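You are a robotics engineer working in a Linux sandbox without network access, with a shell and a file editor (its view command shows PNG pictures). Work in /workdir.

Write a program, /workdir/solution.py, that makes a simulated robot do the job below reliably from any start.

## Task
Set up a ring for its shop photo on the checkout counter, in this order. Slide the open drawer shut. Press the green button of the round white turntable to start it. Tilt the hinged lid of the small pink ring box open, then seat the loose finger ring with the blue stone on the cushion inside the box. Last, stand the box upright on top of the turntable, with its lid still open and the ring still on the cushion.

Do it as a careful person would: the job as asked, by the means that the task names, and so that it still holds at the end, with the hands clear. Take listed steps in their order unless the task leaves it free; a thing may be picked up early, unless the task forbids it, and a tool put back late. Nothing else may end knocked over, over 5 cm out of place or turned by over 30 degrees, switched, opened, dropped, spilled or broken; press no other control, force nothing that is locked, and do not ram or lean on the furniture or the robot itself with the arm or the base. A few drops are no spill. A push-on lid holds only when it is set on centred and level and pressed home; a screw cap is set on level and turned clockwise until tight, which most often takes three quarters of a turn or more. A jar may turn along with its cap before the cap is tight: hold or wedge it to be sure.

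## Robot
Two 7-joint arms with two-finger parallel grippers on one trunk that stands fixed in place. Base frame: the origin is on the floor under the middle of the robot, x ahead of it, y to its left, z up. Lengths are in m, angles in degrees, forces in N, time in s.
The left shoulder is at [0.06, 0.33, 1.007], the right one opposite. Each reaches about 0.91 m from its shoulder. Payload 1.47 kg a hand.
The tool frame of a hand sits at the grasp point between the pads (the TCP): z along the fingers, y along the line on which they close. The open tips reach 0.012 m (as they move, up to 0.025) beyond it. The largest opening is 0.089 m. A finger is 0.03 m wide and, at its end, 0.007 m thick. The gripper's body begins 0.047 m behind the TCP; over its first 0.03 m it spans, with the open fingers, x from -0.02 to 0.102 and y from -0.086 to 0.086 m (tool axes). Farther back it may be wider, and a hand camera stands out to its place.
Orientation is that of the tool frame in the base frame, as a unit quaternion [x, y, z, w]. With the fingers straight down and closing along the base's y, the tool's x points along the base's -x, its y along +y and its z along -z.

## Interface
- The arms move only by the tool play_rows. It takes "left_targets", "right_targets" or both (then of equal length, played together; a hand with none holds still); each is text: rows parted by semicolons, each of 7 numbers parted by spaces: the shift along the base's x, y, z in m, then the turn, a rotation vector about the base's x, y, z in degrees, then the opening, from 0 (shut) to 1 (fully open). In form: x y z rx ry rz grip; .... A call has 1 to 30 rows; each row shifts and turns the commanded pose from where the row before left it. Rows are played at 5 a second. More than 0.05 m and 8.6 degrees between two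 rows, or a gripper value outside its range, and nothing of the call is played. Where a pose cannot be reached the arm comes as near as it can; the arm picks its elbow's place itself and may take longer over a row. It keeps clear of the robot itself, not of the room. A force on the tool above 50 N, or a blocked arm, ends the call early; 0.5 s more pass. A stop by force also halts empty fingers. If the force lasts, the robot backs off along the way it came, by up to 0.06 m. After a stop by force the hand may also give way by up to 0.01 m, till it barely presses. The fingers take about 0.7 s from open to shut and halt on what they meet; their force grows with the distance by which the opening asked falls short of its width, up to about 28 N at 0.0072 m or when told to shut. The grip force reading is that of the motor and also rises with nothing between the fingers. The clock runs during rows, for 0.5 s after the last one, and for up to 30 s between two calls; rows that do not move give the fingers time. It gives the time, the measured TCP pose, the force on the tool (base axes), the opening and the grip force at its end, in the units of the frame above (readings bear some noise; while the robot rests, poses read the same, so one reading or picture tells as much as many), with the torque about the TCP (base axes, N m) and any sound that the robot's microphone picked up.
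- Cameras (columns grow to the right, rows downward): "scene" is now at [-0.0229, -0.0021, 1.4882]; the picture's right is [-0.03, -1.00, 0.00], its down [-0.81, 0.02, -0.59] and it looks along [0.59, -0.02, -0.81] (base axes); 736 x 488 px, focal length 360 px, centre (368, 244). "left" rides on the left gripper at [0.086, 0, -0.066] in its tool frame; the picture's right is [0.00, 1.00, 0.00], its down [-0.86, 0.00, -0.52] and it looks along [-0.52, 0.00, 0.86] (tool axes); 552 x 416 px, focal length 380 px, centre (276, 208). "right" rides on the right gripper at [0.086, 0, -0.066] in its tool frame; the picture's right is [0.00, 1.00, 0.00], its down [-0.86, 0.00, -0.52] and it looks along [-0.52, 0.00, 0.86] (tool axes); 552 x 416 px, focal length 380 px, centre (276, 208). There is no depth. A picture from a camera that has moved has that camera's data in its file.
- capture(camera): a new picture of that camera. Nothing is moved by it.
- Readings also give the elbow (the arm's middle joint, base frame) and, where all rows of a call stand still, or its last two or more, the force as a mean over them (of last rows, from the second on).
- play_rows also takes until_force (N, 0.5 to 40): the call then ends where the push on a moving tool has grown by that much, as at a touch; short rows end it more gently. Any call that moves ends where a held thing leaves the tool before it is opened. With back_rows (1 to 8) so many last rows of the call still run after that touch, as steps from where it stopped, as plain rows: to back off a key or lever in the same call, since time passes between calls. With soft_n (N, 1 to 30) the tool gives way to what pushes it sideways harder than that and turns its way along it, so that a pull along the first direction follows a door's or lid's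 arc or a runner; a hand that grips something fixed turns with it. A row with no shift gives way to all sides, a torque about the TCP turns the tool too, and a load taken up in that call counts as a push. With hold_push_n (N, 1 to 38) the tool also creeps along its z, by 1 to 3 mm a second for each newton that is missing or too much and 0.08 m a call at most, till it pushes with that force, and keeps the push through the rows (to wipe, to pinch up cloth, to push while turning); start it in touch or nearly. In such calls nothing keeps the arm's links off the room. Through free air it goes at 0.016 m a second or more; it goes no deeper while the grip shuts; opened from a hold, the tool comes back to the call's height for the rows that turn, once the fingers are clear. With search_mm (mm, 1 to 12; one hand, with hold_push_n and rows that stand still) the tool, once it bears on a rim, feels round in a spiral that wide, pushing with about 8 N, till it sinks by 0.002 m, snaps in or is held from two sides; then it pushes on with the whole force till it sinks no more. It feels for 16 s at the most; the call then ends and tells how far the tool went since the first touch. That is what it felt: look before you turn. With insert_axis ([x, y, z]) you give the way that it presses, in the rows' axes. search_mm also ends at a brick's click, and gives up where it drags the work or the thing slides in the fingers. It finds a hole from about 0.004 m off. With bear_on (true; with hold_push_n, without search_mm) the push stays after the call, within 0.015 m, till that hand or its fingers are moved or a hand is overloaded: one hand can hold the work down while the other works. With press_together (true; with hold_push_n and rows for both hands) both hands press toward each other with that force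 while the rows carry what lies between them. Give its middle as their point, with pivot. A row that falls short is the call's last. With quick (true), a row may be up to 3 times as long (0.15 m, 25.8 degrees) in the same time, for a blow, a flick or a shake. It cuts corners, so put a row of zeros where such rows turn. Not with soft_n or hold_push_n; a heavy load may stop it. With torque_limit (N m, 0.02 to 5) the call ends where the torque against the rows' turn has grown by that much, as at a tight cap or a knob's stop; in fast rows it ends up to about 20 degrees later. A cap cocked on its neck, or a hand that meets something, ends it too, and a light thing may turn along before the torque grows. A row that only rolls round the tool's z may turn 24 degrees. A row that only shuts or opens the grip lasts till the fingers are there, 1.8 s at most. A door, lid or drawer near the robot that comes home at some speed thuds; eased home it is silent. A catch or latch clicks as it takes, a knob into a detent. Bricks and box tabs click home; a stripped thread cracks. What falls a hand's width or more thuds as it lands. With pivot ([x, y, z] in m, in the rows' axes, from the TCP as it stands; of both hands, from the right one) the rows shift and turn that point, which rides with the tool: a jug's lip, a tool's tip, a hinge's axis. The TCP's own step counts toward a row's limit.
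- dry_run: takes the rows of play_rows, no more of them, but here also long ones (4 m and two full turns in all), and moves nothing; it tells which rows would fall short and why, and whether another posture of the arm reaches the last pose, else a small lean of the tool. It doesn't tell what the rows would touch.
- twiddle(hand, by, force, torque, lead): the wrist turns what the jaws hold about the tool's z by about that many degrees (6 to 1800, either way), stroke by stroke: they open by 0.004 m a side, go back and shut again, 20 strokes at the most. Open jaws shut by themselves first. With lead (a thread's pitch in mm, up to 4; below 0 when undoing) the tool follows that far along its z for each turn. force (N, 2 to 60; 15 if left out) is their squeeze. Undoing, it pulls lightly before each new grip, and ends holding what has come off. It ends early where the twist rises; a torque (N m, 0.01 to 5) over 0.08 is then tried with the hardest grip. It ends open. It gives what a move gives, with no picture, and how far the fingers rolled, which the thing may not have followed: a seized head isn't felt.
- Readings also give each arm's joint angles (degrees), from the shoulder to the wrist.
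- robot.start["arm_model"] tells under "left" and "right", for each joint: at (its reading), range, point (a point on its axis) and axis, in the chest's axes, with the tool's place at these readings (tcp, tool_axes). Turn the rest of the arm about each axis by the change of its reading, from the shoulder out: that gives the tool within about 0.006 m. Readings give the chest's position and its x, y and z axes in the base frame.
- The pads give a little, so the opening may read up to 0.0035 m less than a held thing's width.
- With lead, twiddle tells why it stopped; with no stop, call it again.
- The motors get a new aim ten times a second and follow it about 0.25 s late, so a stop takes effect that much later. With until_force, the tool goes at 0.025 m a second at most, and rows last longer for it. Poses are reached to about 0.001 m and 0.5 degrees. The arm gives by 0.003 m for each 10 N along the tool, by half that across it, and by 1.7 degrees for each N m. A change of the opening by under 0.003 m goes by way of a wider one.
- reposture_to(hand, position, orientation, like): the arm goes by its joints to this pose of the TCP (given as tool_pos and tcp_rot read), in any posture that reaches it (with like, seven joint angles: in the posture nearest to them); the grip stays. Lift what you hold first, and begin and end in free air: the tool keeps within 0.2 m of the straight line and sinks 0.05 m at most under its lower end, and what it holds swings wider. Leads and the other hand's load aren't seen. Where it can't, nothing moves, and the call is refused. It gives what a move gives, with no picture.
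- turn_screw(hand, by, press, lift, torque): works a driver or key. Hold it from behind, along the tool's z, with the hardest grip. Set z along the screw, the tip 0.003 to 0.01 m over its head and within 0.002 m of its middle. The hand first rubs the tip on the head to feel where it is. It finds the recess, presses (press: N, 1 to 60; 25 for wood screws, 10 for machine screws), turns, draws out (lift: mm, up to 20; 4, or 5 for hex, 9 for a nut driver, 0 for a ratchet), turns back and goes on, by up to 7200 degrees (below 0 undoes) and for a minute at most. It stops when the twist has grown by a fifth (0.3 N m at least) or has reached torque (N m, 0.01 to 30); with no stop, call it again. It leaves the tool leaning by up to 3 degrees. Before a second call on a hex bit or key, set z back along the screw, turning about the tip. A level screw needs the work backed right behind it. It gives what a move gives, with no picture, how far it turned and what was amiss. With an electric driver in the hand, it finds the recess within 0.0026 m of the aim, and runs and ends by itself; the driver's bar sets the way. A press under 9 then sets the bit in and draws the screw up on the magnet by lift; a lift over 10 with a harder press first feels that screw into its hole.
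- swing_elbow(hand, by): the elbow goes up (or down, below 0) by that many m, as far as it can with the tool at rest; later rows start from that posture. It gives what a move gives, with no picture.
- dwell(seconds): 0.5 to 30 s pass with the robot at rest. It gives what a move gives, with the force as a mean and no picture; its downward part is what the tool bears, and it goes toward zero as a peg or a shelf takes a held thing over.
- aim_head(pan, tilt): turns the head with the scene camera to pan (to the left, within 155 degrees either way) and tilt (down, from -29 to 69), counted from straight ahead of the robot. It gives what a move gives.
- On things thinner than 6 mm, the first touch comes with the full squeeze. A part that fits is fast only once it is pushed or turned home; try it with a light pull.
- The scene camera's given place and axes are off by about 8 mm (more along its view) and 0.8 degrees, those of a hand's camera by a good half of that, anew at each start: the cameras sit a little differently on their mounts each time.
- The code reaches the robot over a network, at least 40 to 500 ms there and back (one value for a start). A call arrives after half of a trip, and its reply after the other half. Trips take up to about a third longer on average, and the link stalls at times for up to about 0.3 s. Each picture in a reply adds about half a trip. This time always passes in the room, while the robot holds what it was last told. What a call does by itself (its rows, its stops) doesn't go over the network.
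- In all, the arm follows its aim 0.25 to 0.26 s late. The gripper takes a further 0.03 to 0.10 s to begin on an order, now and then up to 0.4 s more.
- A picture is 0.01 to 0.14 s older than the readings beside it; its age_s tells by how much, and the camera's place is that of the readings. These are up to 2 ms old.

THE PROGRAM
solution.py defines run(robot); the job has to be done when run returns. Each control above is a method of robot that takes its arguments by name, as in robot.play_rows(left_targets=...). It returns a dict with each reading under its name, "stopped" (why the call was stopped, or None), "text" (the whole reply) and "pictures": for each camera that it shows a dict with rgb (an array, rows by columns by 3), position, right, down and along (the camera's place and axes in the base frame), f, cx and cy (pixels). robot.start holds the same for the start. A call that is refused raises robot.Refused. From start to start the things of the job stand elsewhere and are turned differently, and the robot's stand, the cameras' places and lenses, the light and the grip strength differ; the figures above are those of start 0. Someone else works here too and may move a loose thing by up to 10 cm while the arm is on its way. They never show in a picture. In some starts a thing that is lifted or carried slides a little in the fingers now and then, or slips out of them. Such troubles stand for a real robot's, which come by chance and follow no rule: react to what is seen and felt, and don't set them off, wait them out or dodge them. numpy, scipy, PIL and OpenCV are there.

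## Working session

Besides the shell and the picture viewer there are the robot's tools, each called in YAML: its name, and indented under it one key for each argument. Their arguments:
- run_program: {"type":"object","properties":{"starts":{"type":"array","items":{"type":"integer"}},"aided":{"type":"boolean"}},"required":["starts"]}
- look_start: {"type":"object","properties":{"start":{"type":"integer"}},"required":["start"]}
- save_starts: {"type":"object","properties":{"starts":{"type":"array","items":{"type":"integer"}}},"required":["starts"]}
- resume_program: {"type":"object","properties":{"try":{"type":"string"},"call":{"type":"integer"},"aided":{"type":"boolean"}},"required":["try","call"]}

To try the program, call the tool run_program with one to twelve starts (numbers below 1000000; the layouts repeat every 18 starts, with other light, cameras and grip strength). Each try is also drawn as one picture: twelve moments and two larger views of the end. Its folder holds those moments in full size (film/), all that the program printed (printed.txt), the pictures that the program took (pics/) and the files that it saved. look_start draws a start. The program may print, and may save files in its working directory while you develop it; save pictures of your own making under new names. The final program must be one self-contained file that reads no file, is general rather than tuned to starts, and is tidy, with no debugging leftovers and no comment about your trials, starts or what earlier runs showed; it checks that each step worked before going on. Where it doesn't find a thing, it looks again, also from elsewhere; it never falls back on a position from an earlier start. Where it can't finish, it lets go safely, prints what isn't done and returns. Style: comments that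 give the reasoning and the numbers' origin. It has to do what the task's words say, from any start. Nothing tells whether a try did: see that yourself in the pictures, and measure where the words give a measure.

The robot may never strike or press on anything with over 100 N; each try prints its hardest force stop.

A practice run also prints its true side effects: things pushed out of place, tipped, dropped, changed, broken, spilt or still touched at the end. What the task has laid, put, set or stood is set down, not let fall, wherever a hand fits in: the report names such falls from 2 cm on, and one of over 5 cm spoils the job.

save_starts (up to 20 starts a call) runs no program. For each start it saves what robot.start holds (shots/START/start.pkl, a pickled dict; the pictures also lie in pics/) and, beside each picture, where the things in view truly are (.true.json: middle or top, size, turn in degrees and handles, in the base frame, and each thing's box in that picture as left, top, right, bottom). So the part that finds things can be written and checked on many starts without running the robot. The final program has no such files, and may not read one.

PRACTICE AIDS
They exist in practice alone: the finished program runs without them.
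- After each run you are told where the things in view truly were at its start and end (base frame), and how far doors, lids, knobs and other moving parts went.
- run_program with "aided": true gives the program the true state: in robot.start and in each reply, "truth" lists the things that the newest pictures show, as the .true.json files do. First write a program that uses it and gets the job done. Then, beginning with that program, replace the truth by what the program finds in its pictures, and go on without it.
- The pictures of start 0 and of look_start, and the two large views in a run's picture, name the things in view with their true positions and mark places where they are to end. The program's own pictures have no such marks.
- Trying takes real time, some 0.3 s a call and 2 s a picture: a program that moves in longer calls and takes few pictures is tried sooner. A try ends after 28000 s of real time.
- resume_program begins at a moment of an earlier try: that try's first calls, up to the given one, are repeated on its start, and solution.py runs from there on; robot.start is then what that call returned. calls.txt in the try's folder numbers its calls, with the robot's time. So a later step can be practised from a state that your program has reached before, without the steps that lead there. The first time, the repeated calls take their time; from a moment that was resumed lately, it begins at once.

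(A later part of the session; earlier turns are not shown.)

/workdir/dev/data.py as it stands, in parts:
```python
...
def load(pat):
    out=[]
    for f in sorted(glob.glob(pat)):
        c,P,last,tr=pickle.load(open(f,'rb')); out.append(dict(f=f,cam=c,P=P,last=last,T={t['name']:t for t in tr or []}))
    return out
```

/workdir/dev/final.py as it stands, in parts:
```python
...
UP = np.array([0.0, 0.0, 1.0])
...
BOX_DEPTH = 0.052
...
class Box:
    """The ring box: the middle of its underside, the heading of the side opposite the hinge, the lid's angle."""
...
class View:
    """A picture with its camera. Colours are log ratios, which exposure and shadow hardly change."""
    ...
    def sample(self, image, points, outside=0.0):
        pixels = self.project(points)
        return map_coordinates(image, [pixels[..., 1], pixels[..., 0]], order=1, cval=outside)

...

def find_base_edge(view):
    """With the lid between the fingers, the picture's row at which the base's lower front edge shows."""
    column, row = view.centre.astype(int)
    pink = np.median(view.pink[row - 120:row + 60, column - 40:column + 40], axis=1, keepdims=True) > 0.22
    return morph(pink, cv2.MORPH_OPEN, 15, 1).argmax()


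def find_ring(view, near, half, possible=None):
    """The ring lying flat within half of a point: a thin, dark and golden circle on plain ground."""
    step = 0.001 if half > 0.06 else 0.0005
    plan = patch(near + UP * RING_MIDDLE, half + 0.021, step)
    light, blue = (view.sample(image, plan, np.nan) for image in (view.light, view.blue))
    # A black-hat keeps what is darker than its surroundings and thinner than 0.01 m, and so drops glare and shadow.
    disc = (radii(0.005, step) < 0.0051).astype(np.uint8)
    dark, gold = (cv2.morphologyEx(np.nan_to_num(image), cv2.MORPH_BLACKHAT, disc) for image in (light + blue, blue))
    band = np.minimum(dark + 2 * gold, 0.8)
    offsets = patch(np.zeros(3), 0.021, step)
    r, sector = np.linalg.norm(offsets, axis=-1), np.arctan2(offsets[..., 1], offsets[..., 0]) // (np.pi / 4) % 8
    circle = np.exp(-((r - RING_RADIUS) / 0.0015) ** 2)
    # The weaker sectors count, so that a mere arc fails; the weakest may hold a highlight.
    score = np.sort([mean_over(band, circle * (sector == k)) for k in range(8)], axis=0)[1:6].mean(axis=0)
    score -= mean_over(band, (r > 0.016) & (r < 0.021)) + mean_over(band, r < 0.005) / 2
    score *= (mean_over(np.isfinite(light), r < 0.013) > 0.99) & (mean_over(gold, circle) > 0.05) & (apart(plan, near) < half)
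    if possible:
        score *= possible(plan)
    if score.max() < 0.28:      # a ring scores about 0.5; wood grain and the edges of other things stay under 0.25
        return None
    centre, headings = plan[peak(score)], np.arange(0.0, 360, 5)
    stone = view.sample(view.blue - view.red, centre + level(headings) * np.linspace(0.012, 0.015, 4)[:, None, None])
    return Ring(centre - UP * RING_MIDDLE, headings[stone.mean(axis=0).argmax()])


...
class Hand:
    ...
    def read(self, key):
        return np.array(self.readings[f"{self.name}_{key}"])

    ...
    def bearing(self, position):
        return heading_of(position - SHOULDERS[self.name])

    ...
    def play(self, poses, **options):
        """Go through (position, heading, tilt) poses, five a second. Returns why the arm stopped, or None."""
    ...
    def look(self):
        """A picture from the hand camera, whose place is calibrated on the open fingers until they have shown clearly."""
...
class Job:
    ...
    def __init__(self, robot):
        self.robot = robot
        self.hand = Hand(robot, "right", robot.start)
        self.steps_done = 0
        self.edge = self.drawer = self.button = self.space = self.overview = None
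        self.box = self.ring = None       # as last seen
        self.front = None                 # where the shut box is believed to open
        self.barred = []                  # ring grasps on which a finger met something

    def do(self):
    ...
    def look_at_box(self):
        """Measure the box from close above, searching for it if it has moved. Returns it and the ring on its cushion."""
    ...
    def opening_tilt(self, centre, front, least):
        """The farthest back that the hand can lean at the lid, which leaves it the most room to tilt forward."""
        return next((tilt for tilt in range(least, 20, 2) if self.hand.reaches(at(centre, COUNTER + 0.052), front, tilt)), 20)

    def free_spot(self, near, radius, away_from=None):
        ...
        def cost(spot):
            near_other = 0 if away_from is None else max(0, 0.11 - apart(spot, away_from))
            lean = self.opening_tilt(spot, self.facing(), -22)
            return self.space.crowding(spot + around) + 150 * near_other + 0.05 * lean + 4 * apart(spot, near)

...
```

```bash
cd /workdir && sed -n 800,1100p dev/final.py; cat dev/hook.py; cat dev/brief.py; cat dev/mont.py
```

```text
        hand.rise()

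    def move_box(self, box):
        """Carry the shut box to a free spot and turn its supposed front away from the shoulder. Returns whether that worked."""
        hand, opening, facing = self.hand, 0.072, self.facing()
        spot = self.free_spot(box.centre, 0.06, self.ring.centre if self.ring else None)
        # The 2 mm between width and depth show the hinge's axis, but not its side.
        believed = facing if self.front is None else self.front
        front = box.front if abs(wrap(box.front - believed)) < 90 else box.front + 180
        grasps = []
        for heading in front + np.arange(0, 360, 90):
            for tilt in (0, 10, 20, 30):
                tcp = tcp_for(box.centre + UP * 0.018, heading, tilt, BOX_WIDTH)        # the pads span the lid and the base's top
                cost = self.space.crowding(hand_points(tcp, heading, tilt, opening), ring=self.ring) + 0.1 * tilt
                for turn, penalty in ((facing - front, 0), (0, 4)):
                    goal = spot + Rotation.from_euler("z", turn, degrees=True).apply(tcp - box.centre)
                    if hand.reaches(tcp, heading, tilt) and hand.reaches(goal, heading + turn, tilt):
                        twist = max(abs(wrap(heading - hand.bearing(tcp))), abs(wrap(heading + turn - hand.bearing(goal))))
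                        grasps.append((cost + penalty + twist / 100, tcp, goal, heading, tilt, turn))
        if not grasps:
            raise Trouble("the ring box is out of reach")
        _, tcp, goal, heading, tilt, turn = min(grasps, key=lambda grasp: grasp[0])
        self.front = front
        hand.opening = opening
        blocked = hand.travel(tcp, heading, tilt) or hand.move(tcp + UP * 0.035, speed=0.1) or hand.feel_down(tcp[2], 4)
        if blocked or abs(hand.grip(0) - BOX_WIDTH) > 0.005:
            hand.grip(opening)
            return False

        def path_cost(lift):
            load = np.concatenate([hand_points(tcp, heading, tilt, BOX_WIDTH), box.corners()]) + UP * lift
            return sum(self.space.crowding(load + part * (goal - tcp)) for part in np.linspace(0.2, 1, 5)) + 60 * lift

        # As low as the way allows; the turn comes last, where there is room for it.
        lift = UP * min((0.015, 0.06, 0.09), key=path_cost)
        stopped = (hand.move(tcp + lift, speed=0.08) or hand.move(goal + lift, speed=0.1)
                   or hand.move(goal + UP * 0.015, heading + turn, speed=0.08))
        self.front = front + hand.heading - heading
        self.box = Box(at(hand.position, COUNTER) if stopped else spot, self.front, 0)
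        self.set_down(tcp[2], opening)
        return not stopped and abs(wrap(self.front - facing)) < 20

    def open_lid(self, box):
        """One stroke of the lid. The wrist can't tilt through the whole swing at once, so a shut box takes two."""
        if box.lid > 0:
            self.swing_lid(box, min(box.lid + 58, LID_STOP + 2))
        elif self.move_box(box):
            spot = self.box.centre
            box, _ = self.look_at_box()
            front = box.front if abs(wrap(box.front - self.front)) < 90 else box.front + 180
            if box.lid == 0 and apart(box.centre, spot) < 0.02 and abs(wrap(front - self.front)) < 20:
                self.swing_lid(Box(box.centre, front, 0), 58)

    def swing_lid(self, box, target):
        """Hold the lid by its sides and tilt it about the hinge.

        The hinge is stiffer than the base is heavy, so the hand bears down with about 5 N to keep the base flat.
        If a shut box merely tips, the hinge is on the other side: it is laid back and will be turned round.
        """
        hand, shut = self.hand, box.lid == 0
        first_tilt = self.opening_tilt(box.centre, box.front, -22 if shut else -10)
        hold = (0.018 if shut else 0.014, 0.008)       # fingertips on the lid: near the hinge, and clear of the base

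        def pose(lid, shift):
            tilt = first_tilt + lid - box.lid
            return tcp_for(box.hinge + hold @ box.lid_axes(lid), box.front, tilt, BOX_WIDTH) + shift, box.front, tilt

        start = pose(box.lid, 0)
        hand.opening = 0.07
        blocked = hand.travel(*start) or hand.move(start[0] + UP * 0.035, speed=0.1) or hand.feel_down(start[0][2], 4)
        if not blocked:
            hand.grip(BOX_WIDTH + 0.006)        # closing in two stages doesn't knock the light box aside
            blocked = abs(hand.grip(0) - BOX_WIDTH) > 0.005
        if not blocked:
            unloaded = hand.mean_force()
            shift = -0.003 * UP                 # the arm gives about 1 mm for 1.5 N
            way = [pose(box.lid, shift)]
            hand.move(*way[0])
            edge = find_base_edge(hand.look()) if shut else None
            stages = int(np.ceil((target - box.lid) / 12.5))
            for stage, angles in enumerate(np.linspace(box.lid, target, 4 * stages + 1)[1:].reshape(stages, 4)):
                for lid in angles:
                    shift = shift + box.ahead * 0.0003        # drawn forward, the base's friction holds its front down
                    way.append(pose(lid, shift))
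                if hand.play(way[-4:] + way[-1:] * 3):
                    break
                push = (hand.read("mean force") - unloaded)[2]
                # At 23 degrees a base that stays behind has moved some 20 pixels in the hand's picture. One that tips
                # along only seems to move by the few pixels that lay in its shadow, and soon stops bearing the push.
                if push < 1.5 or shut and stage == 1 and edge - find_base_edge(hand.look()) < 13:
                    hand.play(way[::-1])
                    self.front = box.front + 180
                    break
                shift = shift + UP * np.clip((push - 5) * 0.0004, -0.0015, 0.0015)
            hand.move(hand.read("tool_pos"))    # take the push off before letting go
        hand.grip(0.07)

    def ring_grasp(self, ring, box, opening):
        """The best (TCP, heading, tilt) for pinching the ring: room for the hand, upright if it reaches, the stone free."""
        grasps = []
        for heading in range(0, 360, 15):
            for tilt in range(0, 50, 5):
                # A tilted finger touches down with its rear corner, so the ring has to lie near that.
                corner = ring.centre - level(heading) * (FINGER - min(0.0008 * tilt, 0.011))
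                tcp = tcp_for(corner, heading, tilt, opening, -FINGER)
                if self.hand.reaches(at(tcp, TRAVEL), heading, tilt) and self.hand.reaches(tcp, heading, tilt):
                    cost = self.space.crowding(hand_points(tcp + UP * 0.002, heading, tilt, opening), box) + 0.08 * tilt
                    cost += abs(wrap(heading - self.hand.bearing(tcp))) / 200 + np.sin(np.radians(heading - ring.stone)) ** 6
                    cost += sum(5 for place, other in self.barred
                                if apart(place, ring.centre) < 0.01 and abs(wrap(2 * (heading - other))) < 70)
                    grasps.append((cost, tcp, heading, tilt))
        if not grasps:
            raise Trouble("the ring is out of reach")
        return min(grasps, key=lambda grasp: grasp[0])[1:]

    def pick_ring(self, ring, tcp, heading, tilt, opening):
        """Pinch the ring. Returns where it then lies in the tool frame, or None."""
        hand = self.hand
        hand.opening = opening
        if hand.travel(tcp, heading, tilt, rest=3):
            return None
        seen = find_ring(hand.look(), ring.centre, 0.03)
        if seen is None or apart(seen.centre, ring.centre) > 0.008:
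            return None
        tcp = tcp + seen.centre - ring.centre
        # The band is only 6 mm high: feel for the surface, then back off by what the tips lengthen as they close.
        if hand.move(tcp + UP * 0.018, speed=0.08):
            return None
        hand.feel_down(tcp[2] - 0.006, 3, speed=0.012)
        if hand.position[2] > tcp[2] + 0.0045:
            self.barred.append((ring.centre, heading))
            return None
        hand.move(hand.position + UP * 0.002)
        if not 0.016 < hand.grip(0) < 0.030:
            hand.grip(opening)
            return None
        return (seen.centre - hand.position) @ hand.rotation * [1, 0, 1]

    def seat_ring(self, box, seated):
        """Lay the ring on the middle of the cushion, from the counter or from where it lies askew in the box."""
        hand, opening = self.hand, 0.038
        if seated:
            ring, heading, tilt = seated, box.front, 0
            behind = max(0, -0.003 - (ring.centre - box.centre) @ box.ahead)      # the fingers must stay off the lid
            tcp = tcp_for(ring.centre + box.ahead * behind, heading, tilt, opening)
        else:
            ring = self.look_at_ring()
            tcp, heading, tilt = self.ring_grasp(ring, self.box, opening)
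        held = self.pick_ring(ring, tcp, heading, tilt, opening)
        if held is None:
            return
        counter_z = hand.position[2] - (ring.centre[2] - COUNTER)
        # First out of the lane beside the turntable, so that a slipping ring can't land on the plate.
        lane_end = self.space.turntable[0] - PLATE_RADIUS - 0.04
        stopped = hand.rise() or hand.position[0] > lane_end and hand.move([lane_end, hand.position[1], TRAVEL], speed=0.12)
        if not (stopped or self.lay_ring_in_box(held)):
            return
        if hand.read("width") > 0.01:
            # The box isn't where it was: put the ring down within easy reach and start afresh.
            spot = self.free_spot(hand.position, 0.04, self.box.centre)
            hand.move(at(spot, TRAVEL), heading, tilt, speed=0.12)
            self.set_down(counter_z, opening)
        self.ring = Ring(at(hand.position, COUNTER), ring.stone)

    def lay_ring_in_box(self, held):
        """Bring the held ring over the box, measure the box once more and lay the ring down. Returns why not, or None."""
        hand = self.hand
        tilt = min(hand.tilt, 12)       # as it was picked up, as far as the fingers then stay 0.008 m before the lid

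        def over(box):
            return box.cushion + box.ahead * 0.001 - tool_axes(box.front, tilt) @ held

        stopped = hand.move(at(over(self.box), TRAVEL), self.box.front, tilt, speed=0.12, rest=3)
        if stopped:
            return stopped
        view = hand.look()
        box = follow_box(view, self.box)
        if box is None:
            self.box = find_box(view) or self.box
            return "the box has moved"
        goal = over(box)
        stopped = hand.move(goal + UP * 0.016, speed=0.08)
        if not stopped:
            self.ring = None
            self.set_down(goal[2], 0.034)
        return stopped

    def stand_box(self, box):
        """Carry the box onto the middle of the plate. Returns whether it stands there as it should.

        The open lid is pinched across its thickness. Should the grip loosen, the box then slides straight
        down between the fingers, where a hold by its sides would let it swing round and spill the ring.
        """
        hand, facing, opening = self.hand, self.facing(), 0.04
        rise = PLATE_TOP - COUNTER
        lift = UP * (rise + 0.025)        # enough for the box to slide down most of the pads and still clear the rim

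        def hold(box, heading, tilt):     # 0.03 m deep, and over a side wall, since the lid is hollow
            tip = box.hinge + (BOX_DEPTH - 0.03, LID_HEIGHT / 2) @ box.lid_axes(box.lid) + level(heading) * 0.013
            return tcp_for(tip, heading, tilt, LID_HEIGHT)

        grasps = []
        for turn in (90, -90):
            heading, placed = box.front + turn, Box(at(self.space.turntable, COUNTER), facing - turn, box.lid)
            for tilt in range(10, 56, 2):
                tcp, goal = hold(box, heading, tilt), hold(placed, facing, tilt)
                if hand.reaches(tcp + lift, heading, tilt) and hand.reaches(goal + lift, facing, tilt):
                    cost = self.space.crowding(hand_points(tcp, heading, tilt, opening)) + 0.1 * tilt
                    grasps.append((cost + abs(wrap(heading - hand.bearing(tcp))) / 100, tcp, goal, heading, tilt))
        if not grasps:
            raise Trouble("the turntable is out of reach")
        _, tcp, goal, heading, tilt = min(grasps, key=lambda grasp: grasp[0])
        hand.opening = opening
        blocked = hand.travel(tcp + UP * 0.06, heading, tilt) or hand.feel_down(tcp[2], 3)
        if not blocked:
            hand.grip(LID_HEIGHT + 0.009)
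            blocked = abs(hand.grip(0) - LID_HEIGHT) > 0.005
        if blocked:
            hand.grip(opening)
            hand.rise(tcp[2] + 0.07)
            return False
        if hand.move(tcp + lift, speed=0.06) or hand.read("width") < 0.01:
            self.set_down(tcp[2], opening)
            return False
        stopped = hand.move(goal + lift, facing, speed=0.08, rest=2)
        if stopped or hand.read("width") < 0.01:
            self.box = Box(at(hand.position, COUNTER), box.front + hand.heading - heading, box.lid)
            self.set_down(tcp[2], FULL)
        else:
            hand.feel_down(goal[2] + rise - 0.01, 2.5, speed=0.012)
            # The plate turns under the box: open and draw away in one call, before the lid swings round to a finger.
            hand.opening, here, away = FULL, hand.position, UP - 0.2 * level(facing)
            hand.play([(here + away * step, hand.heading, hand.tilt) for step in (0.0005, 0.0005, 0.01, 0.03, 0.06, 0.08, 0.09, 0.09)])
        hand.rise(1.05)
        return self.box_on_plate()

    def box_on_plate(self):
        """Whether the box stands on the turning plate, open and with the ring; False if it isn't on the plate at all."""
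        turntable, fronts, fault = self.space.turntable, [], None
        view = self.hand.look_down_on(turntable, WIDE + 0.03)
        for _ in range(5):
            box = find_box(view, PLATE_TOP)
            if box and apart(box.centre, turntable) < PLATE_RADIUS:
                fronts.append(box.front)
                fault = ("the lid has fallen shut" if box.lid < 70 else
                         "the ring is off the cushion" if find_ring(view, box.cushion, 0.015) is None else
                         "the box stands near the plate's rim" if apart(box.centre, turntable) > 0.06 else
                         "the plate doesn't turn" if abs(wrap(fronts[-1] - fronts[0])) < 5 else None)
                if fault is None:
                    return True
            self.hand.mean_force()
            view = self.hand.look()
        if fault:
            raise Trouble(fault)
        return False

    def let_go(self):
        """Put down whatever is held and take the hand away."""
        hand = self.hand
        hand.take_measured_pose()
        if hand.opening == 0 and hand.read("width") > 0.01:
            hand.feel_down(COUNTER + 0.015, 3)
            hand.grip(min(FULL, hand.read("width") + 0.02))
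        hand.rise(1.05)
        hand.park()


def run(robot):
    job = Job(robot)
    try:
        job.do()
        print("Done: the open box stands on the turning turntable with the ring on its cushion.")
    except (Trouble, robot.Refused) as trouble:
        print(f"Stopped because {trouble}. Not done: {'; '.join(Job.STEPS[job.steps_done:]) or 'park the hand'}.")
        job.let_go()


# ---- development logging
import functools as _ft
def _fmt(v):
    if isinstance(v, Box): return f"Box({np.round(v.centre,4).tolist()},f{wrap(v.front):.1f},lid{v.lid:.1f})"
    if isinstance(v, View): return f"V{getattr(v,'n','')}"
    if isinstance(v, np.ndarray): return str(np.round(v,4).tolist()) if v.size<8 else 'arr'
    if isinstance(v,(tuple,list)): return '('+','.join(_fmt(x) for x in v)+')'
    if isinstance(v,(float,np.floating)): return f'{v:.4g}'
    if isinstance(v,(Job,Hand)) or callable(v): return ''
    return str(v)[:70]
def _log(*a):
    with open('log.txt','a') as f: print(*a,file=f)
def _wrap(fn,name,pre=False):
    @_ft.wraps(fn)
    def w(*a,**k):
        if pre: _log('>>',name,_fmt(a))
        r=fn(*a,**k); _log('<<' if pre else '   .',name,'' if pre else _fmt(a),'=',_fmt(r)); return r
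    return w
for _n in 'find_mount_error find_counter_edge find_open_drawer spot_turntable find_turntable find_tick find_button fit_box follow_box find_ring find_base_edge'.split(): globals()[_n]=_wrap(globals()[_n],_n)
for _n in [n for n,f in vars(Job).items() if callable(f) and n not in('__init__','do','facing','opening_tilt','on_counter','places','inspect','head_view')]: setattr(Job,_n,_wrap(getattr(Job,_n),_n,True))
_play=Hand.play
def _p(s,poses,**k):
    r=_play(s,poses,**k); m=s.read('tool_pos')
    _log('  ',s.readings['time'],m.round(4).tolist(),f'h{s.heading:.0f} t{s.tilt:.0f} err',((m-poses[-1][0])*1000).round(1).tolist(),'F',s.read('wrist_force').tolist(),'w',s.read('width'),np.round(s.read('joint angles')).astype(int).tolist(),(r or '')[:110],s.readings.get('sound') or s.readings.get('sounds') or '')
    return r
Hand.play=_p
_init=View.__init__; _cnt=[0]
def _i(s,p):
    _init(s,p); _cnt[0]+=1; s.n=_cnt[0]
    import pickle; pickle.dump(p,open(f'v{s.n:02d}.pkl','wb')); cv2.imwrite(f'v{s.n:02d}.png',np.asarray(p['rgb'])[:,:,::-1])
View.__init__=_i

_fd=Hand.feel_down
def _f(s,z,force,**k):
    if force==2.5: _log('   in-hand',_fmt(s.look()),_fmt(s.position),s.heading,s.tilt)
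    return _fd(s,z,force,**k)
Hand.feel_down=_f
Hand.grip=_wrap(Hand.grip,'grip'); 
_le=Hand.lift_elbow
def _l(s):
    a=s.read('joint angles'); _le(s); b=s.read('joint angles')
    if (a!=b).any(): _log('   elbow',b.round().astype(int).tolist(),((s.read('tool_pos')-s.position)*1000).round(1).tolist())
Hand.lift_elbow=_l
import sys,re
for d in sys.argv[1:]:
    print('##',d); out=[]; t=0; edges=[]; ctx=''
    L=open(d+'/log.txt').read().split('\n')
    for i,l in enumerate(L):
        m=re.match(r'\s+([\d.]+) \[(.*?)\] (h\S+ t\S+) err \[(.*?)\] F \[(.*?)\] w (\S+) \[(.*?)\] ?(.*)',l)
        if m:
            t=float(m[1]); why=m[8].strip()
            if why and 'as much as was asked' not in why: out.append(f'!!{t:.0f}:{why[:90]}')
            elif why and ctx in('set_down','stand_box','pick_ring','swing_lid','move_box'): out.append(f'touch{float(m[4].split(",")[2])-8*(ctx=="set_down")-10*(ctx=="stand_box")-6*(ctx=="pick_ring"):+.0f}')
            if ctx=='swing_lid' and float(m[6])<0.053: out.append(f'{float(m[5].split(",")[2]):.0f}')
            continue
        m=re.match(r'>> (\w+)',l)
        if m:
            ctx=m[1]
            if ctx in('shut_drawer','look_at_button','move_box','swing_lid','stand_box','let_go'): out.append(f'| {t:.0f}s {ctx}')
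            continue
        if l.startswith('<< look_at_box'):
            m=re.search(r'Box\(\[(.*?), (.*?), .*?\],f(.*?),lid(.*?)\),(.*)',l); out.append(f'B({float(m[1]):.3f},{float(m[2]):.3f},f{float(m[3]):.0f},l{float(m[4]):.0f}{"" if "None" in m[5] else "+R"})')
        elif l.startswith('<< look_at_ring'):
            m=re.search(r'\[(.*?), (.*?),',l); out.append(f'| {t:.0f}s R({float(m[1]):.3f},{float(m[2]):.3f})')
        elif l.startswith('<< ring_grasp'): out.append('g'+l.split('],')[-1].strip(')'))
        elif l.startswith('<< pick_ring') and 'None' in l: out.append('MISSED')
        elif l.startswith('<< lay_ring') and 'None' not in l: out.append('LAYFAIL '+l[22:60])
        elif 'find_base_edge' in l:
            edges.append(int(l.split('=')[-1]))
            if len(edges)%2==0: out.append(f'edge{edges[-2]-edges[-1]:+d}')
        elif '. grip (,0)' in l: out.append('w'+l.split('= ')[-1])
        elif l.startswith('<< plate_turns') and 'False' in l: out.append('NOT-TURNING')
        elif l.startswith('<< box_on_plate') and 'False' in l: out.append('NOT-ON-PLATE')
    print(' '.join(out))
import sys
from PIL import Image, ImageDraw
out,cols,scale=sys.argv[1],int(sys.argv[2]),float(sys.argv[3]); fs=sys.argv[4:]
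ims=[Image.open(f).convert('RGB') for f in fs]
ims=[i.resize((int(i.width*scale),int(i.height*scale)),Image.LANCZOS) for i in ims]
w=max(i.width for i in ims);h=max(i.height for i in ims)
W=Image.new('RGB',(w*cols,h*((len(ims)+cols-1)//cols)))
for k,(i,f) in enumerate(zip(ims,fs)):
    ImageDraw.Draw(i).text((3,3),'/'.join(f.split('/')[-3:]),fill=(255,255,0)); W.paste(i,((k%cols)*w,(k//cols)*h))
W.save(out)
```

```bash
cd /workdir && grep -n "find_base_edge" runs/018_start192/log.txt | head -8; grep -n "find_base_edge" runs/018_start195/log.txt runs/018_start185/log.txt runs/018_start194/log.txt; sed -n '/>> swing_lid/,/<< swing_lid/p' runs/018_start192/log.txt | head -60
```

```text
92:   . find_base_edge (V11) = 91
95:   . find_base_edge (V12) = 94
136:   . find_base_edge (V15) = 90
139:   . find_base_edge (V16) = 87
180:   . find_base_edge (V19) = 90
183:   . find_base_edge (V20) = 95
224:   . find_base_edge (V23) = 89
227:   . find_base_edge (V24) = 83
runs/018_start195/log.txt:113:   . find_base_edge (V13) = 72
runs/018_start195/log.txt:116:   . find_base_edge (V14) = 59
runs/018_start185/log.txt:95:   . find_base_edge (V12) = 81
runs/018_start185/log.txt:98:   . find_base_edge (V13) = 46
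runs/018_start185/log.txt:140:   . find_base_edge (V16) = 78
runs/018_start185/log.txt:143:   . find_base_edge (V17) = 59
runs/018_start194/log.txt:94:   . find_base_edge (V12) = 81
runs/018_start194/log.txt:97:   . find_base_edge (V13) = 72
runs/018_start194/log.txt:138:   . find_base_edge (V16) = 77
runs/018_start194/log.txt:141:   . find_base_edge (V17) = 58
>> swing_lid (,Box([0.5137, 0.1668, 0.86],f30.4,lid0.0),58)
   105.7 [0.5078, 0.1622, 0.9795] h30 t0 err [1.0, -0.6, -0.5] F [0.7, 0.7, 1.0] w 0.0699 [48, 44, -1, 52, 0, 85, 17]  
   107.3 [0.5069, 0.1635, 0.9482] h30 t0 err [0.1, 0.7, -0.4] F [0.6, -0.2, -0.1] w 0.0699 [48, 43, -1, 58, 0, 79, 17]  
   110.3 [0.5071, 0.1631, 0.9138] h30 t0 err [0.3, 0.3, 0.2] F [0.3, -0.6, -0.3] w 0.0699 [48, 43, 0, 63, 0, 73, 17]  
   . grip (,0.056) = 0.0561
   . grip (,0) = 0.0501
   115.3 [0.5072, 0.1633, 0.9138] h30 t0 err [0.4, 0.5, 3.2] F [-0.9, -0.7, 3.2] w 0.0501 [48, 43, 0, 63, 0, 73, 17]  
   . find_base_edge (V11) = 91
   117.4 [0.5027, 0.1615, 0.9167] h30 t12 err [0.5, 1.4, 3.1] F [0.7, 0.3, 4.9] w 0.0501 [51, 32, -2, 85, -3, 53, 20]  
   119.4 [0.4982, 0.1586, 0.9187] h30 t23 err [1.0, 1.5, 3.4] F [0.2, 0.2, 3.1] w 0.0501 [54, 24, -5, 101, -10, 33, 27]  
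   . find_base_edge (V12) = 94
   121.9 [0.5073, 0.1635, 0.914] h30 t0 err [0.5, 0.7, 3.4] F [0.5, 0.3, 3.9] w 0.0501 [48, 43, 0, 63, 0, 73, 17]  
   123.3 [0.5072, 0.1635, 0.9141] h30 t0 err [-0.1, 0.0, 0.1] F [-0.7, 0.1, 0.4] w 0.0501 [48, 44, 0, 63, 0, 74, 17]  
   . grip (,0.07) = 0.0705
<< swing_lid  = None
>> swing_lid (,Box([0.5134, 0.1678, 0.86],f31.1,lid0.0),58)
   162.2 [0.5065, 0.1634, 0.9797] h31 t0 err [-0.0, -0.3, -0.3] F [0.2, 0.1, 0.9] w 0.07 [51, 44, -6, 52, 5, 84, 15]  
   163.8 [0.5056, 0.1648, 0.9486] h31 t0 err [-0.9, 1.1, -0.0] F [-0.6, -0.1, 0.2] w 0.07 [52, 44, -6, 57, 4, 80, 15]  
   166.7 [0.5066, 0.1643, 0.9133] h31 t0 err [0.1, 0.6, -0.3] F [-0.3, 0.4, -0.5] w 0.07 [53, 44, -9, 62, 6, 74, 14]  
   . grip (,0.056) = 0.0563
   . grip (,0) = 0.0502
   171.7 [0.5067, 0.1644, 0.9134] h31 t0 err [0.2, 0.7, 2.8] F [-1.3, -0.8, 4.8] w 0.0502 [53, 44, -9, 62, 6, 74, 14]  
   . find_base_edge (V15) = 90
   173.8 [0.5021, 0.1622, 0.9162] h31 t12 err [0.1, 1.2, 2.6] F [-0.3, 1.3, 4.2] w 0.0502 [58, 32, -11, 85, 3, 53, 16]  
   175.8 [0.4977, 0.1591, 0.9165] h31 t23 err [0.7, 1.1, 1.6] F [0.1, 0.7, 4.3] w 0.0502 [62, 25, -14, 101, -3, 33, 22]  
   . find_base_edge (V16) = 87
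   178.3 [0.5074, 0.1641, 0.9137] h31 t0 err [0.9, 0.4, 3.1] F [-0.2, -0.5, 5.7] w 0.0502 [53, 44, -9, 63, 6, 74, 14]  
   179.7 [0.5074, 0.1641, 0.9138] h31 t0 err [0.0, 0.0, 0.1] F [-0.1, 0.2, 1.2] w 0.0502 [53, 44, -8, 63, 6, 74, 14]  
   . grip (,0.07) = 0.0705
<< swing_lid  = None
>> swing_lid (,Box([0.5141, 0.1657, 0.86],f30.9,lid0.0),58)
   218.9 [0.5066, 0.1615, 0.9811] h31 t0 err [-0.7, -0.1, 1.1] F [0.0, 0.8, 1.1] w 0.0699 [55, 44, -14, 52, 10, 84, 12]  
   220.5 [0.5071, 0.1616, 0.9479] h31 t0 err [-0.2, 0.0, -0.7] F [-0.2, 0.1, 0.6] w 0.0699 [55, 43, -14, 59, 10, 78, 12]  
   223.4 [0.5082, 0.161, 0.9127] h31 t0 err [0.9, -0.6, -0.9] F [0.1, 0.3, 0.3] w 0.0699 [56, 43, -14, 64, 10, 73, 12]  
   . grip (,0.056) = 0.0561
   . grip (,0) = 0.0503
   228.5 [0.508, 0.1611, 0.9128] h31 t0 err [0.7, -0.5, 2.2] F [-0.4, -0.1, 4.4] w 0.0503 [56, 43, -14, 65, 10, 73, 12]  
   . find_base_edge (V19) = 90
   230.6 [0.5032, 0.1589, 0.9162] h31 t12 err [0.5, 0.1, 2.6] F [-0.8, 0.3, 4.1] w 0.0503 [61, 32, -16, 86, 6, 52, 14]  
   232.6 [0.499, 0.1566, 0.9181] h31 t23 err [1.3, 0.7, 3.1] F [-0.5, -0.3, 4.6] w 0.0503 [66, 25, -19, 101, 1, 32, 19]  
   . find_base_edge (V20) = 95
   235.1 [0.508, 0.1622, 0.9129] h31 t0 err [0.7, 0.6, 2.3] F [-0.2, -0.1, 4.6] w 0.0503 [55, 44, -13, 64, 9, 73, 12]  
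   236.4 [0.5087, 0.163, 0.9132] h31 t0 err [0.7, 0.8, 0.3] F [-0.2, 0.3, 2.3] w 0.0503 [55, 44, -13, 63, 10, 74, 12]  
   . grip (,0.07) = 0.0703
<< swing_lid  = None
>> swing_lid (,Box([0.5146, 0.1668, 0.86],f30.9,lid0.0),58)
   275.9 [0.5089, 0.1628, 0.9785] h31 t0 err [1.1, 0.1, -1.5] F [0.2, 0.2, 0.5] w 0.0702 [56, 46, -18, 50, 13, 86, 12]  
   277.5 [0.5069, 0.1628, 0.9495] h31 t-0 err [-0.9, 0.1, 0.9] F [-0.6, 0.2, 1.1] w 0.0702 [58, 44, -18, 58, 12, 80, 11]  
   280.5 [0.5069, 0.1621, 0.9144] h31 t-0 err [-0.9, -0.6, 0.8] F [0.0, -0.2, -1.2] w 0.0702 [58, 44, -17, 63, 12, 74, 11]  
   . grip (,0.056) = 0.056
   . grip (,0) = 0.0501
   285.5 [0.5071, 0.1621, 0.9142] h31 t0 err [-0.7, -0.6, 3.6] F [-1.1, -1.2, 4.2] w 0.0501 [58, 44, -17, 64, 13, 73, 11]  
   . find_base_edge (V23) = 89
   287.6 [0.5023, 0.1603, 0.9167] h31 t12 err [-0.9, 0.4, 3.1] F [-0.8, 0.0, 5.4] w 0.0501 [66, 33, -22, 86, 11, 52, 12]  
   289.6 [0.4974, 0.1564, 0.9167] h31 t23 err [-0.8, -0.6, 1.6] F [0.8, 0.6, 2.9] w 0.0501 [72, 26, -25, 102, 6, 32, 16]  
   . find_base_edge (V24) = 83
   292.1 [0.5067, 0.162, 0.9144] h31 t0 err [-1.1, -0.7, 3.8] F [0.8, -0.4, 6.1] w 0.0501 [59, 44, -19, 64, 13, 73, 11]  
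   293.5 [0.5057, 0.1621, 0.9146] h31 t0 err [-1.0, 0.1, 0.2] F [1.3, 0.5, 1.7] w 0.0501 [59, 44, -19, 64, 13, 73, 11]  
   . grip (,0.07) = 0.0706
<< swing_lid  = None
```

```bash
cd /workdir && python3 dev/mont.py pics/m.png 4 0.75 runs/018_start192/v{11,12,15,16}.png runs/018_start195/v{13,14}.png runs/018_start185/v{12,13}.png runs/018_start185/v{16,17}.png runs/018_start194/v{12,13}.png
```

```text
(no output)
```

View /workdir/pics/m.png

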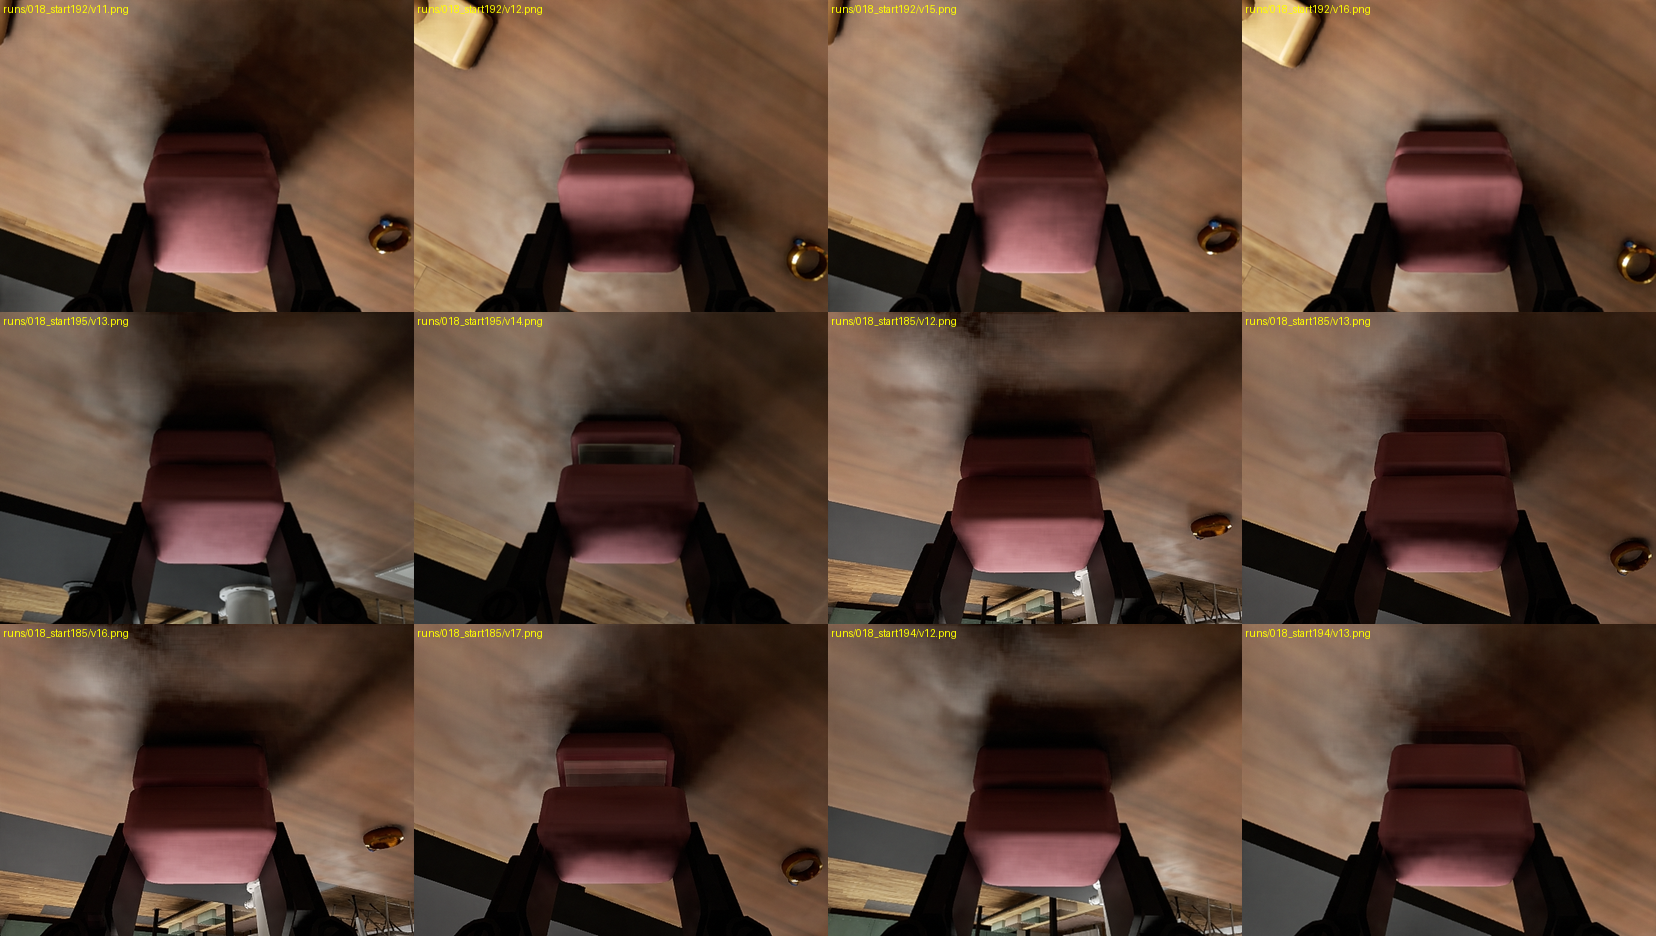

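```bash
cd /workdir && cat > dev/t16.py <<'EOF'
import sys,re,glob,pickle,numpy as np,cv2
sys.path.insert(0,'dev'); from final import *
rows=[]
for d in sorted(glob.glob('runs/01[78]_*')):
    if not glob.os.path.exists(d+'/log.txt'): continue
    T=open(d+'/log.txt').read()
    for m in re.finditer(r'>> swing_lid \(,Box\(\[(.*?)\],f(.*?),lid0.0\).*?<< swing_lid',T,re.S):
        blk=m[0]; vs=re.findall(r'find_base_edge \(V(\d+)\)',blk)
        if len(vs)<2: continue
        c=np.array(eval(m[1])); f=float(m[2]); t0=int(re.search(r' t(-?\d+) err',blk)[1])
        nxt=re.search(r'<< look_at_box.*?lid([\d.]+)',T[m.end():],re.S)
        lid=float(nxt[1]) if nxt else -1
        v=View(pickle.load(open(f'{d}/v{int(vs[1]):02d}.pkl','rb')))
        me=re.findall(r'find_mount_error \(.*?= \(\[(.*?)\],([\d.]+)',T); e=np.array(eval(max(me,key=lambda x:float(x[1]))[0]))
        v.position+=e@v.axes
        b=Box(c,f,0)
        rs=np.arange(0.058,0.028,-0.001)
        pts=b.hinge-UP*0.001+rs[:,None,None]*b.ahead+np.linspace(-0.012,0.012,25)[None,:,None]*b.side
        prof=np.median(v.sample(v.pink+v.red,pts),axis=1)
        print(d[5:],vs[1],f't{t0:3d} lid{lid:3.0f}',' '.join(f'{x*100:3.0f}' for x in prof))
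EOF
python3 dev/t16.py
python3 - <<'EOF'
import sys; sys.path.insert(0,'/workdir/dev')
from final import *
class H(Hand):
    def __init__(s): s.name='right'
j=Job.__new__(Job); j.hand=H()
for tx in (0.67,0.72,0.77,0.82):
  for ty in (0,0.05,0.1):
    f=j.hand.bearing(np.array([tx,ty,0.9]))
    print(tx,ty,[j.opening_tilt(np.array([tx-0.337+0.08,ty+dy,0.86]),f,-22) for dy in np.arange(-0.22,0.101,0.03)])
EOF
```

```text
017_start146 13 t-22 lid 59  85  86  84  85  87  90  96 103 112 117 111  76  66  71  72  70  69  69  80  89  89  86  84  82  82  82  82  82  82  82
017_start152 12 t-22 lid  0  77  77  77  77  77  77  76  77  77  77  77  79  79  82  82  65  38  51  73  81  87  89  90  89  84  84  83  82  83  83
017_start152 16 t-20 lid 58  84  85  81  81  79  79  80  81  78  63  23  10  10  12  12  12  36  71  83  88  91  92  89  84  84  85  85  85  84  83
017_start162 12 t-22 lid  0  77  75  76  76  76  77  76  75  77  81  79  71  49  26  43  77  85  85  86  84  81  80  79  79  79  80  81  80  79  79
017_start162 16 t-22 lid  0  75  75  76  77  77  75  76  76  76  76  80  78  63  35  30  66  78  79  81  83  82  81  79  78  78  79  79  79  79  79
017_start162 20 t-22 lid  0  76  76  76  75  75  73  75  76  76  76  77  74  53  26  27  62  76  79  81  81  77  75  77  77  78  78  78  78  78  78
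017_start162 24 t-22 lid 55  79  80  79  80  82  85  89  87  51  28  28  33  35  34  37  69  86  86  85  83  83  82  81  78  79  78  78  79  78  79
017_start168 13 t-22 lid  0  76  76  78  76  76  77  76  76  76  79  81  87  94  92  82  81  83  84  84  82  80  79  81  81  81  80  81  81  80  81
017_start168 17 t-22 lid  0  78  78  78  77  78  78  78  79  79  81  84  90  92  76  63  79  85  86  86  85  83  82  82  82  82  82  83  83  82  82
017_start168 21 t-22 lid 57  78  79  81  82  88  91 101 111 109  67  57  64  67  71  73  83  85  84  81  80  79  80  81  80  80  80  80  81  80  80
017_start173 13 t-18 lid  0  82  81  81  80  80  80  80  80  82  76  56  27  22  70  82  83  84  81  80  83  81  82  81  81  82  83  83  82  82  81
017_start173 17 t-16 lid 56  81  82  83  79  80  81  71  29  19  12  13  13  62  83  84  85  84  84  83  83  83  83  83  83  82  82  81  80  79  80
017_start178 14 t-22 lid  0  73  72  72  72  72  73  72  72  72  73  72  73  74  68  46  23  39  72  79  79  77  75  75  76  76  76  76  77  76  76
017_start178 18 t-22 lid 57  77  75  75  77  78  78  78  68  31  10   8   7   6   7   9  43  72  79  78  77  77  78  78  79  78  78  78  78  78  78
018_start181 12 t-22 lid 58  77  76  73  73  76  77  75  71  24  11  16  15  14  12  11   6   3   3   4  11  48  75  80  80  79  80  81  79  78  77
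018_start183 12 t-22 lid 58  80  81  81  77  79  79  82  88  34  20  26  27  26  24  18  14  14  13  13  23  67  80  78  78  78  79  79  79  79  79
018_start184 13 t-22 lid 59  76  80  79  77  75  75  78  80  82  61  21  28  31  31  26  24  22  22  22  21  49  76  78  79  79  79  79  78  78  76
018_start185 13 t-22 lid  0  62  75  83  80  81  79  79  79  78  78  78  78  78  79  76  73  77  77  70  62  70  82  82  79  79  80  81  81  80  80
018_start185 17 t-22 lid 58  76  78  81  81  86  95 104 111  78  48  55  56  55  53  49  43  43  43  44  46  55  77  80  80  80  81  84  84  82  81
018_start187 12 t-22 lid 58  80  81  80  81  79  79  63  14  14  15  16  16  13  11  10  10  10  16  57  80  82  81  82  82  82  81  81  80  80  79
018_start189 12 t-22 lid  0  73  82  83  84  83  84  83  83  82  83  81  82  83  82  82  82  78  56  30  71  85  87  86  86  86  85  86  86  86  85
018_start189 16 t-22 lid 57  86  82  83  82  83  83  82  85  76  21  18  19  19  20  19  16  12  10  11  10  12  42  80  88  87  86  85  85  85  85
018_start190 12 t-22 lid 58  75  76  77  76  79  85  95 104  94  40  48  54  54  54  51  48  41  40  39  40  42  55  75  76  76  77  78  78  75  74
018_start192 12 t  0 lid  0  21  30  51  79  83  81  80  78  40  11  24  77  88  88  88  84  81  80  80  81  81  79  78  75  73  73  72  73  74  75
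018_start192 16 t  0 lid  0  73  85  86  84  81  82  80  79  75  76  76  85  86  87  88  84  82  81  80  80  82  79  77  74  73  72  73  74  74  75
018_start192 20 t  0 lid  0  23  29  53  81  79  76  77  78  43  11  29  78  88  89  87  84  81  80  80  81  83  80  77  74  73  73  73  73  74  74
018_start192 24 t  0 lid  0  48  78  86  83  81  82  83  84  78  77  80  87  90  91  90  87  83  83  82  81  81  77  75  73  72  72  72  73  73  74
018_start192 28 t  0 lid  0  24  46  80  84  79  78  80  68  22  16  64  90  93  93  88  83  82  82  82  82  79  77  75  74  73  72  73  73  74  74
018_start192 32 t  0 lid  0  59  84  85  82  81  82  80  80  76  76  76  84  87  88  87  84  81  81  79  80  79  77  74  72  73  72  72  73  73  73
018_start192 36 t  0 lid  0  24  41  78  86  80  81  81  70  22  13  50  90  92  92  89  83  82  81  81  81  81  79  77  75  73  73  73  74  73  74
018_start192 40 t  0 lid  0  49  79  89  86  84  85  84  84  80  77  79  83  91  91  90  87  84  84  82  80  81  80  77  75  73  72  72  73  74  74
018_start192 44 t  0 lid  0  18  25  41  79  85  86  83  81  69  21  17  68  94  94  92  90  84  83  81  81  80  78  77  75  74  73  73  74  74  76
018_start192 48 t  0 lid  0  81  89  86  83  86  83  84  78  77  78  88  93  92  90  87  83  83  82  81  82  79  76  75  73  72  72  73  74  74  75
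018_start192 52 t  0 lid  0  18  29  57  83  84  80  79  80  65  18  17  67  89  91  91  87  83  81  81  81  82  79  78  76  74  73  72  73  74  74
018_start192 56 t  0 lid  0  66  83  85  85  84  84  84  83  76  74  75  85  85  87  89  86  83  82  81  80  81  78  76  74  73  72  72  73  73  74
018_start192 63 t  0 lid  0  42  74  84  87  83  81  82  81  78  75  76  79  86  87  88  86  82  81  81  80  81  80  78  77  75  73  72  73  73  74
018_start192 67 t  0 lid  0  18  27  37  71  83  80  79  79  65  18  12  51  87  89  88  87  83  83  82  81  83  83  80  77  74  73  73  73  74  75
018_start192 71 t  0 lid  0  46  72  86  87  84  83  83  81  80  77  77  77  89  89  90  91  86  83  82  81  80  81  78  77  76  74  73  73  73  74
018_start192 75 t  0 lid  0  18  25  59  85  85  81  80  78  63  15  20  71  90  92  91  86  82  82  81  81  81  78  75  74  73  72  72  73  74  74
018_start192 82 t  0 lid  0  18  27  60  85  85  81  81  80  40  10  26  77  90  92  91  86  83  83  82  82  81  78  76  74  73  73  73  73  73  74
018_start192 86 t  0 lid -1  40  57  80  84  85  83  81  80  81  77  76  76  85  85  87  87  84  82  80  80  80  81  79  78  75  73  72  72  74  74
018_start193 13 t-22 lid  0  34  64  76  81  80  81  80  79  79  79  79  80  78  77  78  77  78  79  79  57  42  70  77  77  78  79  80  80  80  80
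018_start193 17 t-22 lid 56  76  78  81  79  76  78  81  82  83  61  18  18  21  25  22  16  14  11  10  10  28  66  79  80  79  80  82  82  81  81
018_start194 13 t-22 lid  0  44  72  84  82  83  81  83  83  82  83  82  81  83  82  79  79  80  77  63  30  43  81  85  88  86  85  85  86  85  84
018_start194 17 t-22 lid 59  79  78  80  80  82  88  96 110  71  39  48  52  53  51  48  50  47  47  49  48  48  79  91  89  90  91  91  93  92  90
018_start195 14 t-18 lid 60  71  74  80  75  71  72  73  72  30   6   9  14  10   7   5   5   3  10  54  72  74  76  76  75  74  72  72  72  72  72
018_start197 12 t-22 lid 60  81  80  80  77  76  77  80  82  52  12  13  14  15  13  11   6   4   2   4   7  44  77  80  79  79  80  80  80  79  78
0.67 0 [-22, -22, -22, -22, -22, -22, -22, -22, -22, -22, -22]
0.67 0.05 [-22, -22, -22, -22, -22, -22, -22, -22, -22, -22, -22]
0.67 0.1 [-22, -22, -22, -22, -22, -22, -22, -22, -22, -18, -12]
0.72 0 [-22, -22, -22, -22, -22, -22, -22, -22, -22, -22, -22]
0.72 0.05 [-22, -22, -22, -22, -22, -22, -22, -22, -22, -18, -14]
0.72 0.1 [-22, -22, -22, -22, -22, -22, -22, -20, -14, -10, -4]
0.77 0 [-22, -22, -22, -22, -22, -22, -22, -22, -22, -18, -14]
0.77 0.05 [-22, -22, -22, -22, -22, -22, -22, -18, -14, -10, -6]
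0.77 0.1 [-22, -22, -22, -22, -22, -20, -16, -12, -8, -2, 2]
0.82 0 [-22, -22, -22, -22, -22, -22, -20, -16, -12, -8, -4]
0.82 0.05 [-22, -22, -22, -22, -20, -18, -14, -10, -6, -2, 2]
0.82 0.1 [-22, -22, -22, -18, -14, -12, -8, -4, 0, 6, 10]
```

```bash
cd /workdir && cp dev/final.py dev/final_v2.py && python3 - <<'EOF'
s=open('dev/final.py').read()
old=s[s.index('def find_base_edge(view):'):s.index('def find_ring(view')]
new='''def cushion_shows(view, box):
    """With the lid held ajar, whether a strip of cushion shows between the pink of lid and base."""
    along, across = np.arange(0.030, BOX_DEPTH, 0.001), np.linspace(-0.012, 0.012, 25)
    plan = box.hinge + along[:, None, None] * box.ahead + across[:, None] * box.side
    colour = np.median(view.sample(view.pink + view.red, plan), axis=1)
    # The first 5 mm lie behind the lid and give its colour. A shut box's dark seam covers 3 mm at most.
    return np.count_nonzero(colour < 0.87 * colour[:5].mean()) >= 5


'''
s=s.replace(old,new)
s=s.replace('''            edge = find_base_edge(hand.look()) if shut else None
''','')
old=s[s.index('                # At 23 degrees a base that stays'):s.index('                    hand.play(way[::-1])')]
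new='''                # A box that tips along with its lid shows no cushion at 23 degrees, and lifts off soon after.
                if push < 1.5 or stage == 1 and trust_picture and not cushion_shows(hand.look(), box):
'''
s=s.replace(old,new)
s=s.replace('''                    self.front = box.front + 180
                    break
''','''                    self.front = box.front + 180
                    self.sides_tried += 1
                    break
''')
s=s.replace('''        hold = (0.018 if shut else 0.014, 0.008)       # fingertips on the lid: near the hinge, and clear of the base
''','''        hold = (0.018 if shut else 0.014, 0.008)       # fingertips on the lid: near the hinge, and clear of the base
        # Only a hand that leans back sees under the lid, and pictures that have ruled out both sides are no guide.
        trust_picture = shut and first_tilt <= -12 and self.sides_tried < 2
''')
s=s.replace('''        self.front = None                 # where the shut box is believed to open
''','''        self.front = None                 # where the shut box is believed to open
        self.sides_tried = 0              # on which it didn't open
''')
s=s.replace("150 * near_other + 0.05 * lean","150 * near_other + 0.1 * lean")
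open('dev/final.py','w').write(s)
h=open('dev/hook.py').read()
h=h.replace('find_base_edge','cushion_shows')
h=h.replace("s.read('wrist_force').tolist(),'w'","s.readings.get(s.name+'_mean force',s.read('wrist_force').tolist()),'w'")
open('dev/hook.py','w').write(h)
b=open('dev/brief.py').read()
b=b.replace("""        elif '. grip (,0)' in l""","""        elif 'cushion_shows' in l: out.append('cushion-'+l.split('= ')[-1])
        elif '. grip (,0)' in l""")
open('dev/brief.py','w').write(b)
EOF
cat >> dev/t16.py <<'EOF'
        print('      ->',cushion_shows(v,b))
EOF
python3 dev/t16.py | paste - - | awk '{print $1,$2,$3,$4,$5,$NF}' | grep -v 192; cat dev/final.py dev/hook.py > solution.py; python3 -c "import solution"
```

```text
017_start146 13 t-22 lid 59 True
017_start152 12 t-22 lid 0 False
017_start152 16 t-20 lid 58 True
017_start162 12 t-22 lid 0 False
017_start162 16 t-22 lid 0 False
017_start162 20 t-22 lid 0 False
017_start162 24 t-22 lid 55 True
017_start168 13 t-22 lid 0 False
017_start168 17 t-22 lid 0 False
017_start168 21 t-22 lid 57 False
017_start173 13 t-18 lid 0 False
017_start173 17 t-16 lid 56 True
017_start178 14 t-22 lid 0 False
017_start178 18 t-22 lid 57 True
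018_start181 12 t-22 lid 58 True
018_start183 12 t-22 lid 58 True
018_start184 13 t-22 lid 59 True
018_start185 13 t-22 lid 0 False
018_start185 17 t-22 lid 58 True
018_start187 12 t-22 lid 58 True
018_start189 12 t-22 lid 0 False
018_start189 16 t-22 lid 57 True
018_start190 12 t-22 lid 58 True
018_start193 13 t-22 lid 0 False
018_start193 17 t-22 lid 56 True
018_start194 13 t-22 lid 0 False
018_start194 17 t-22 lid 59 True
018_start195 14 t-18 lid 60 True
018_start197 12 t-22 lid 60 True
```

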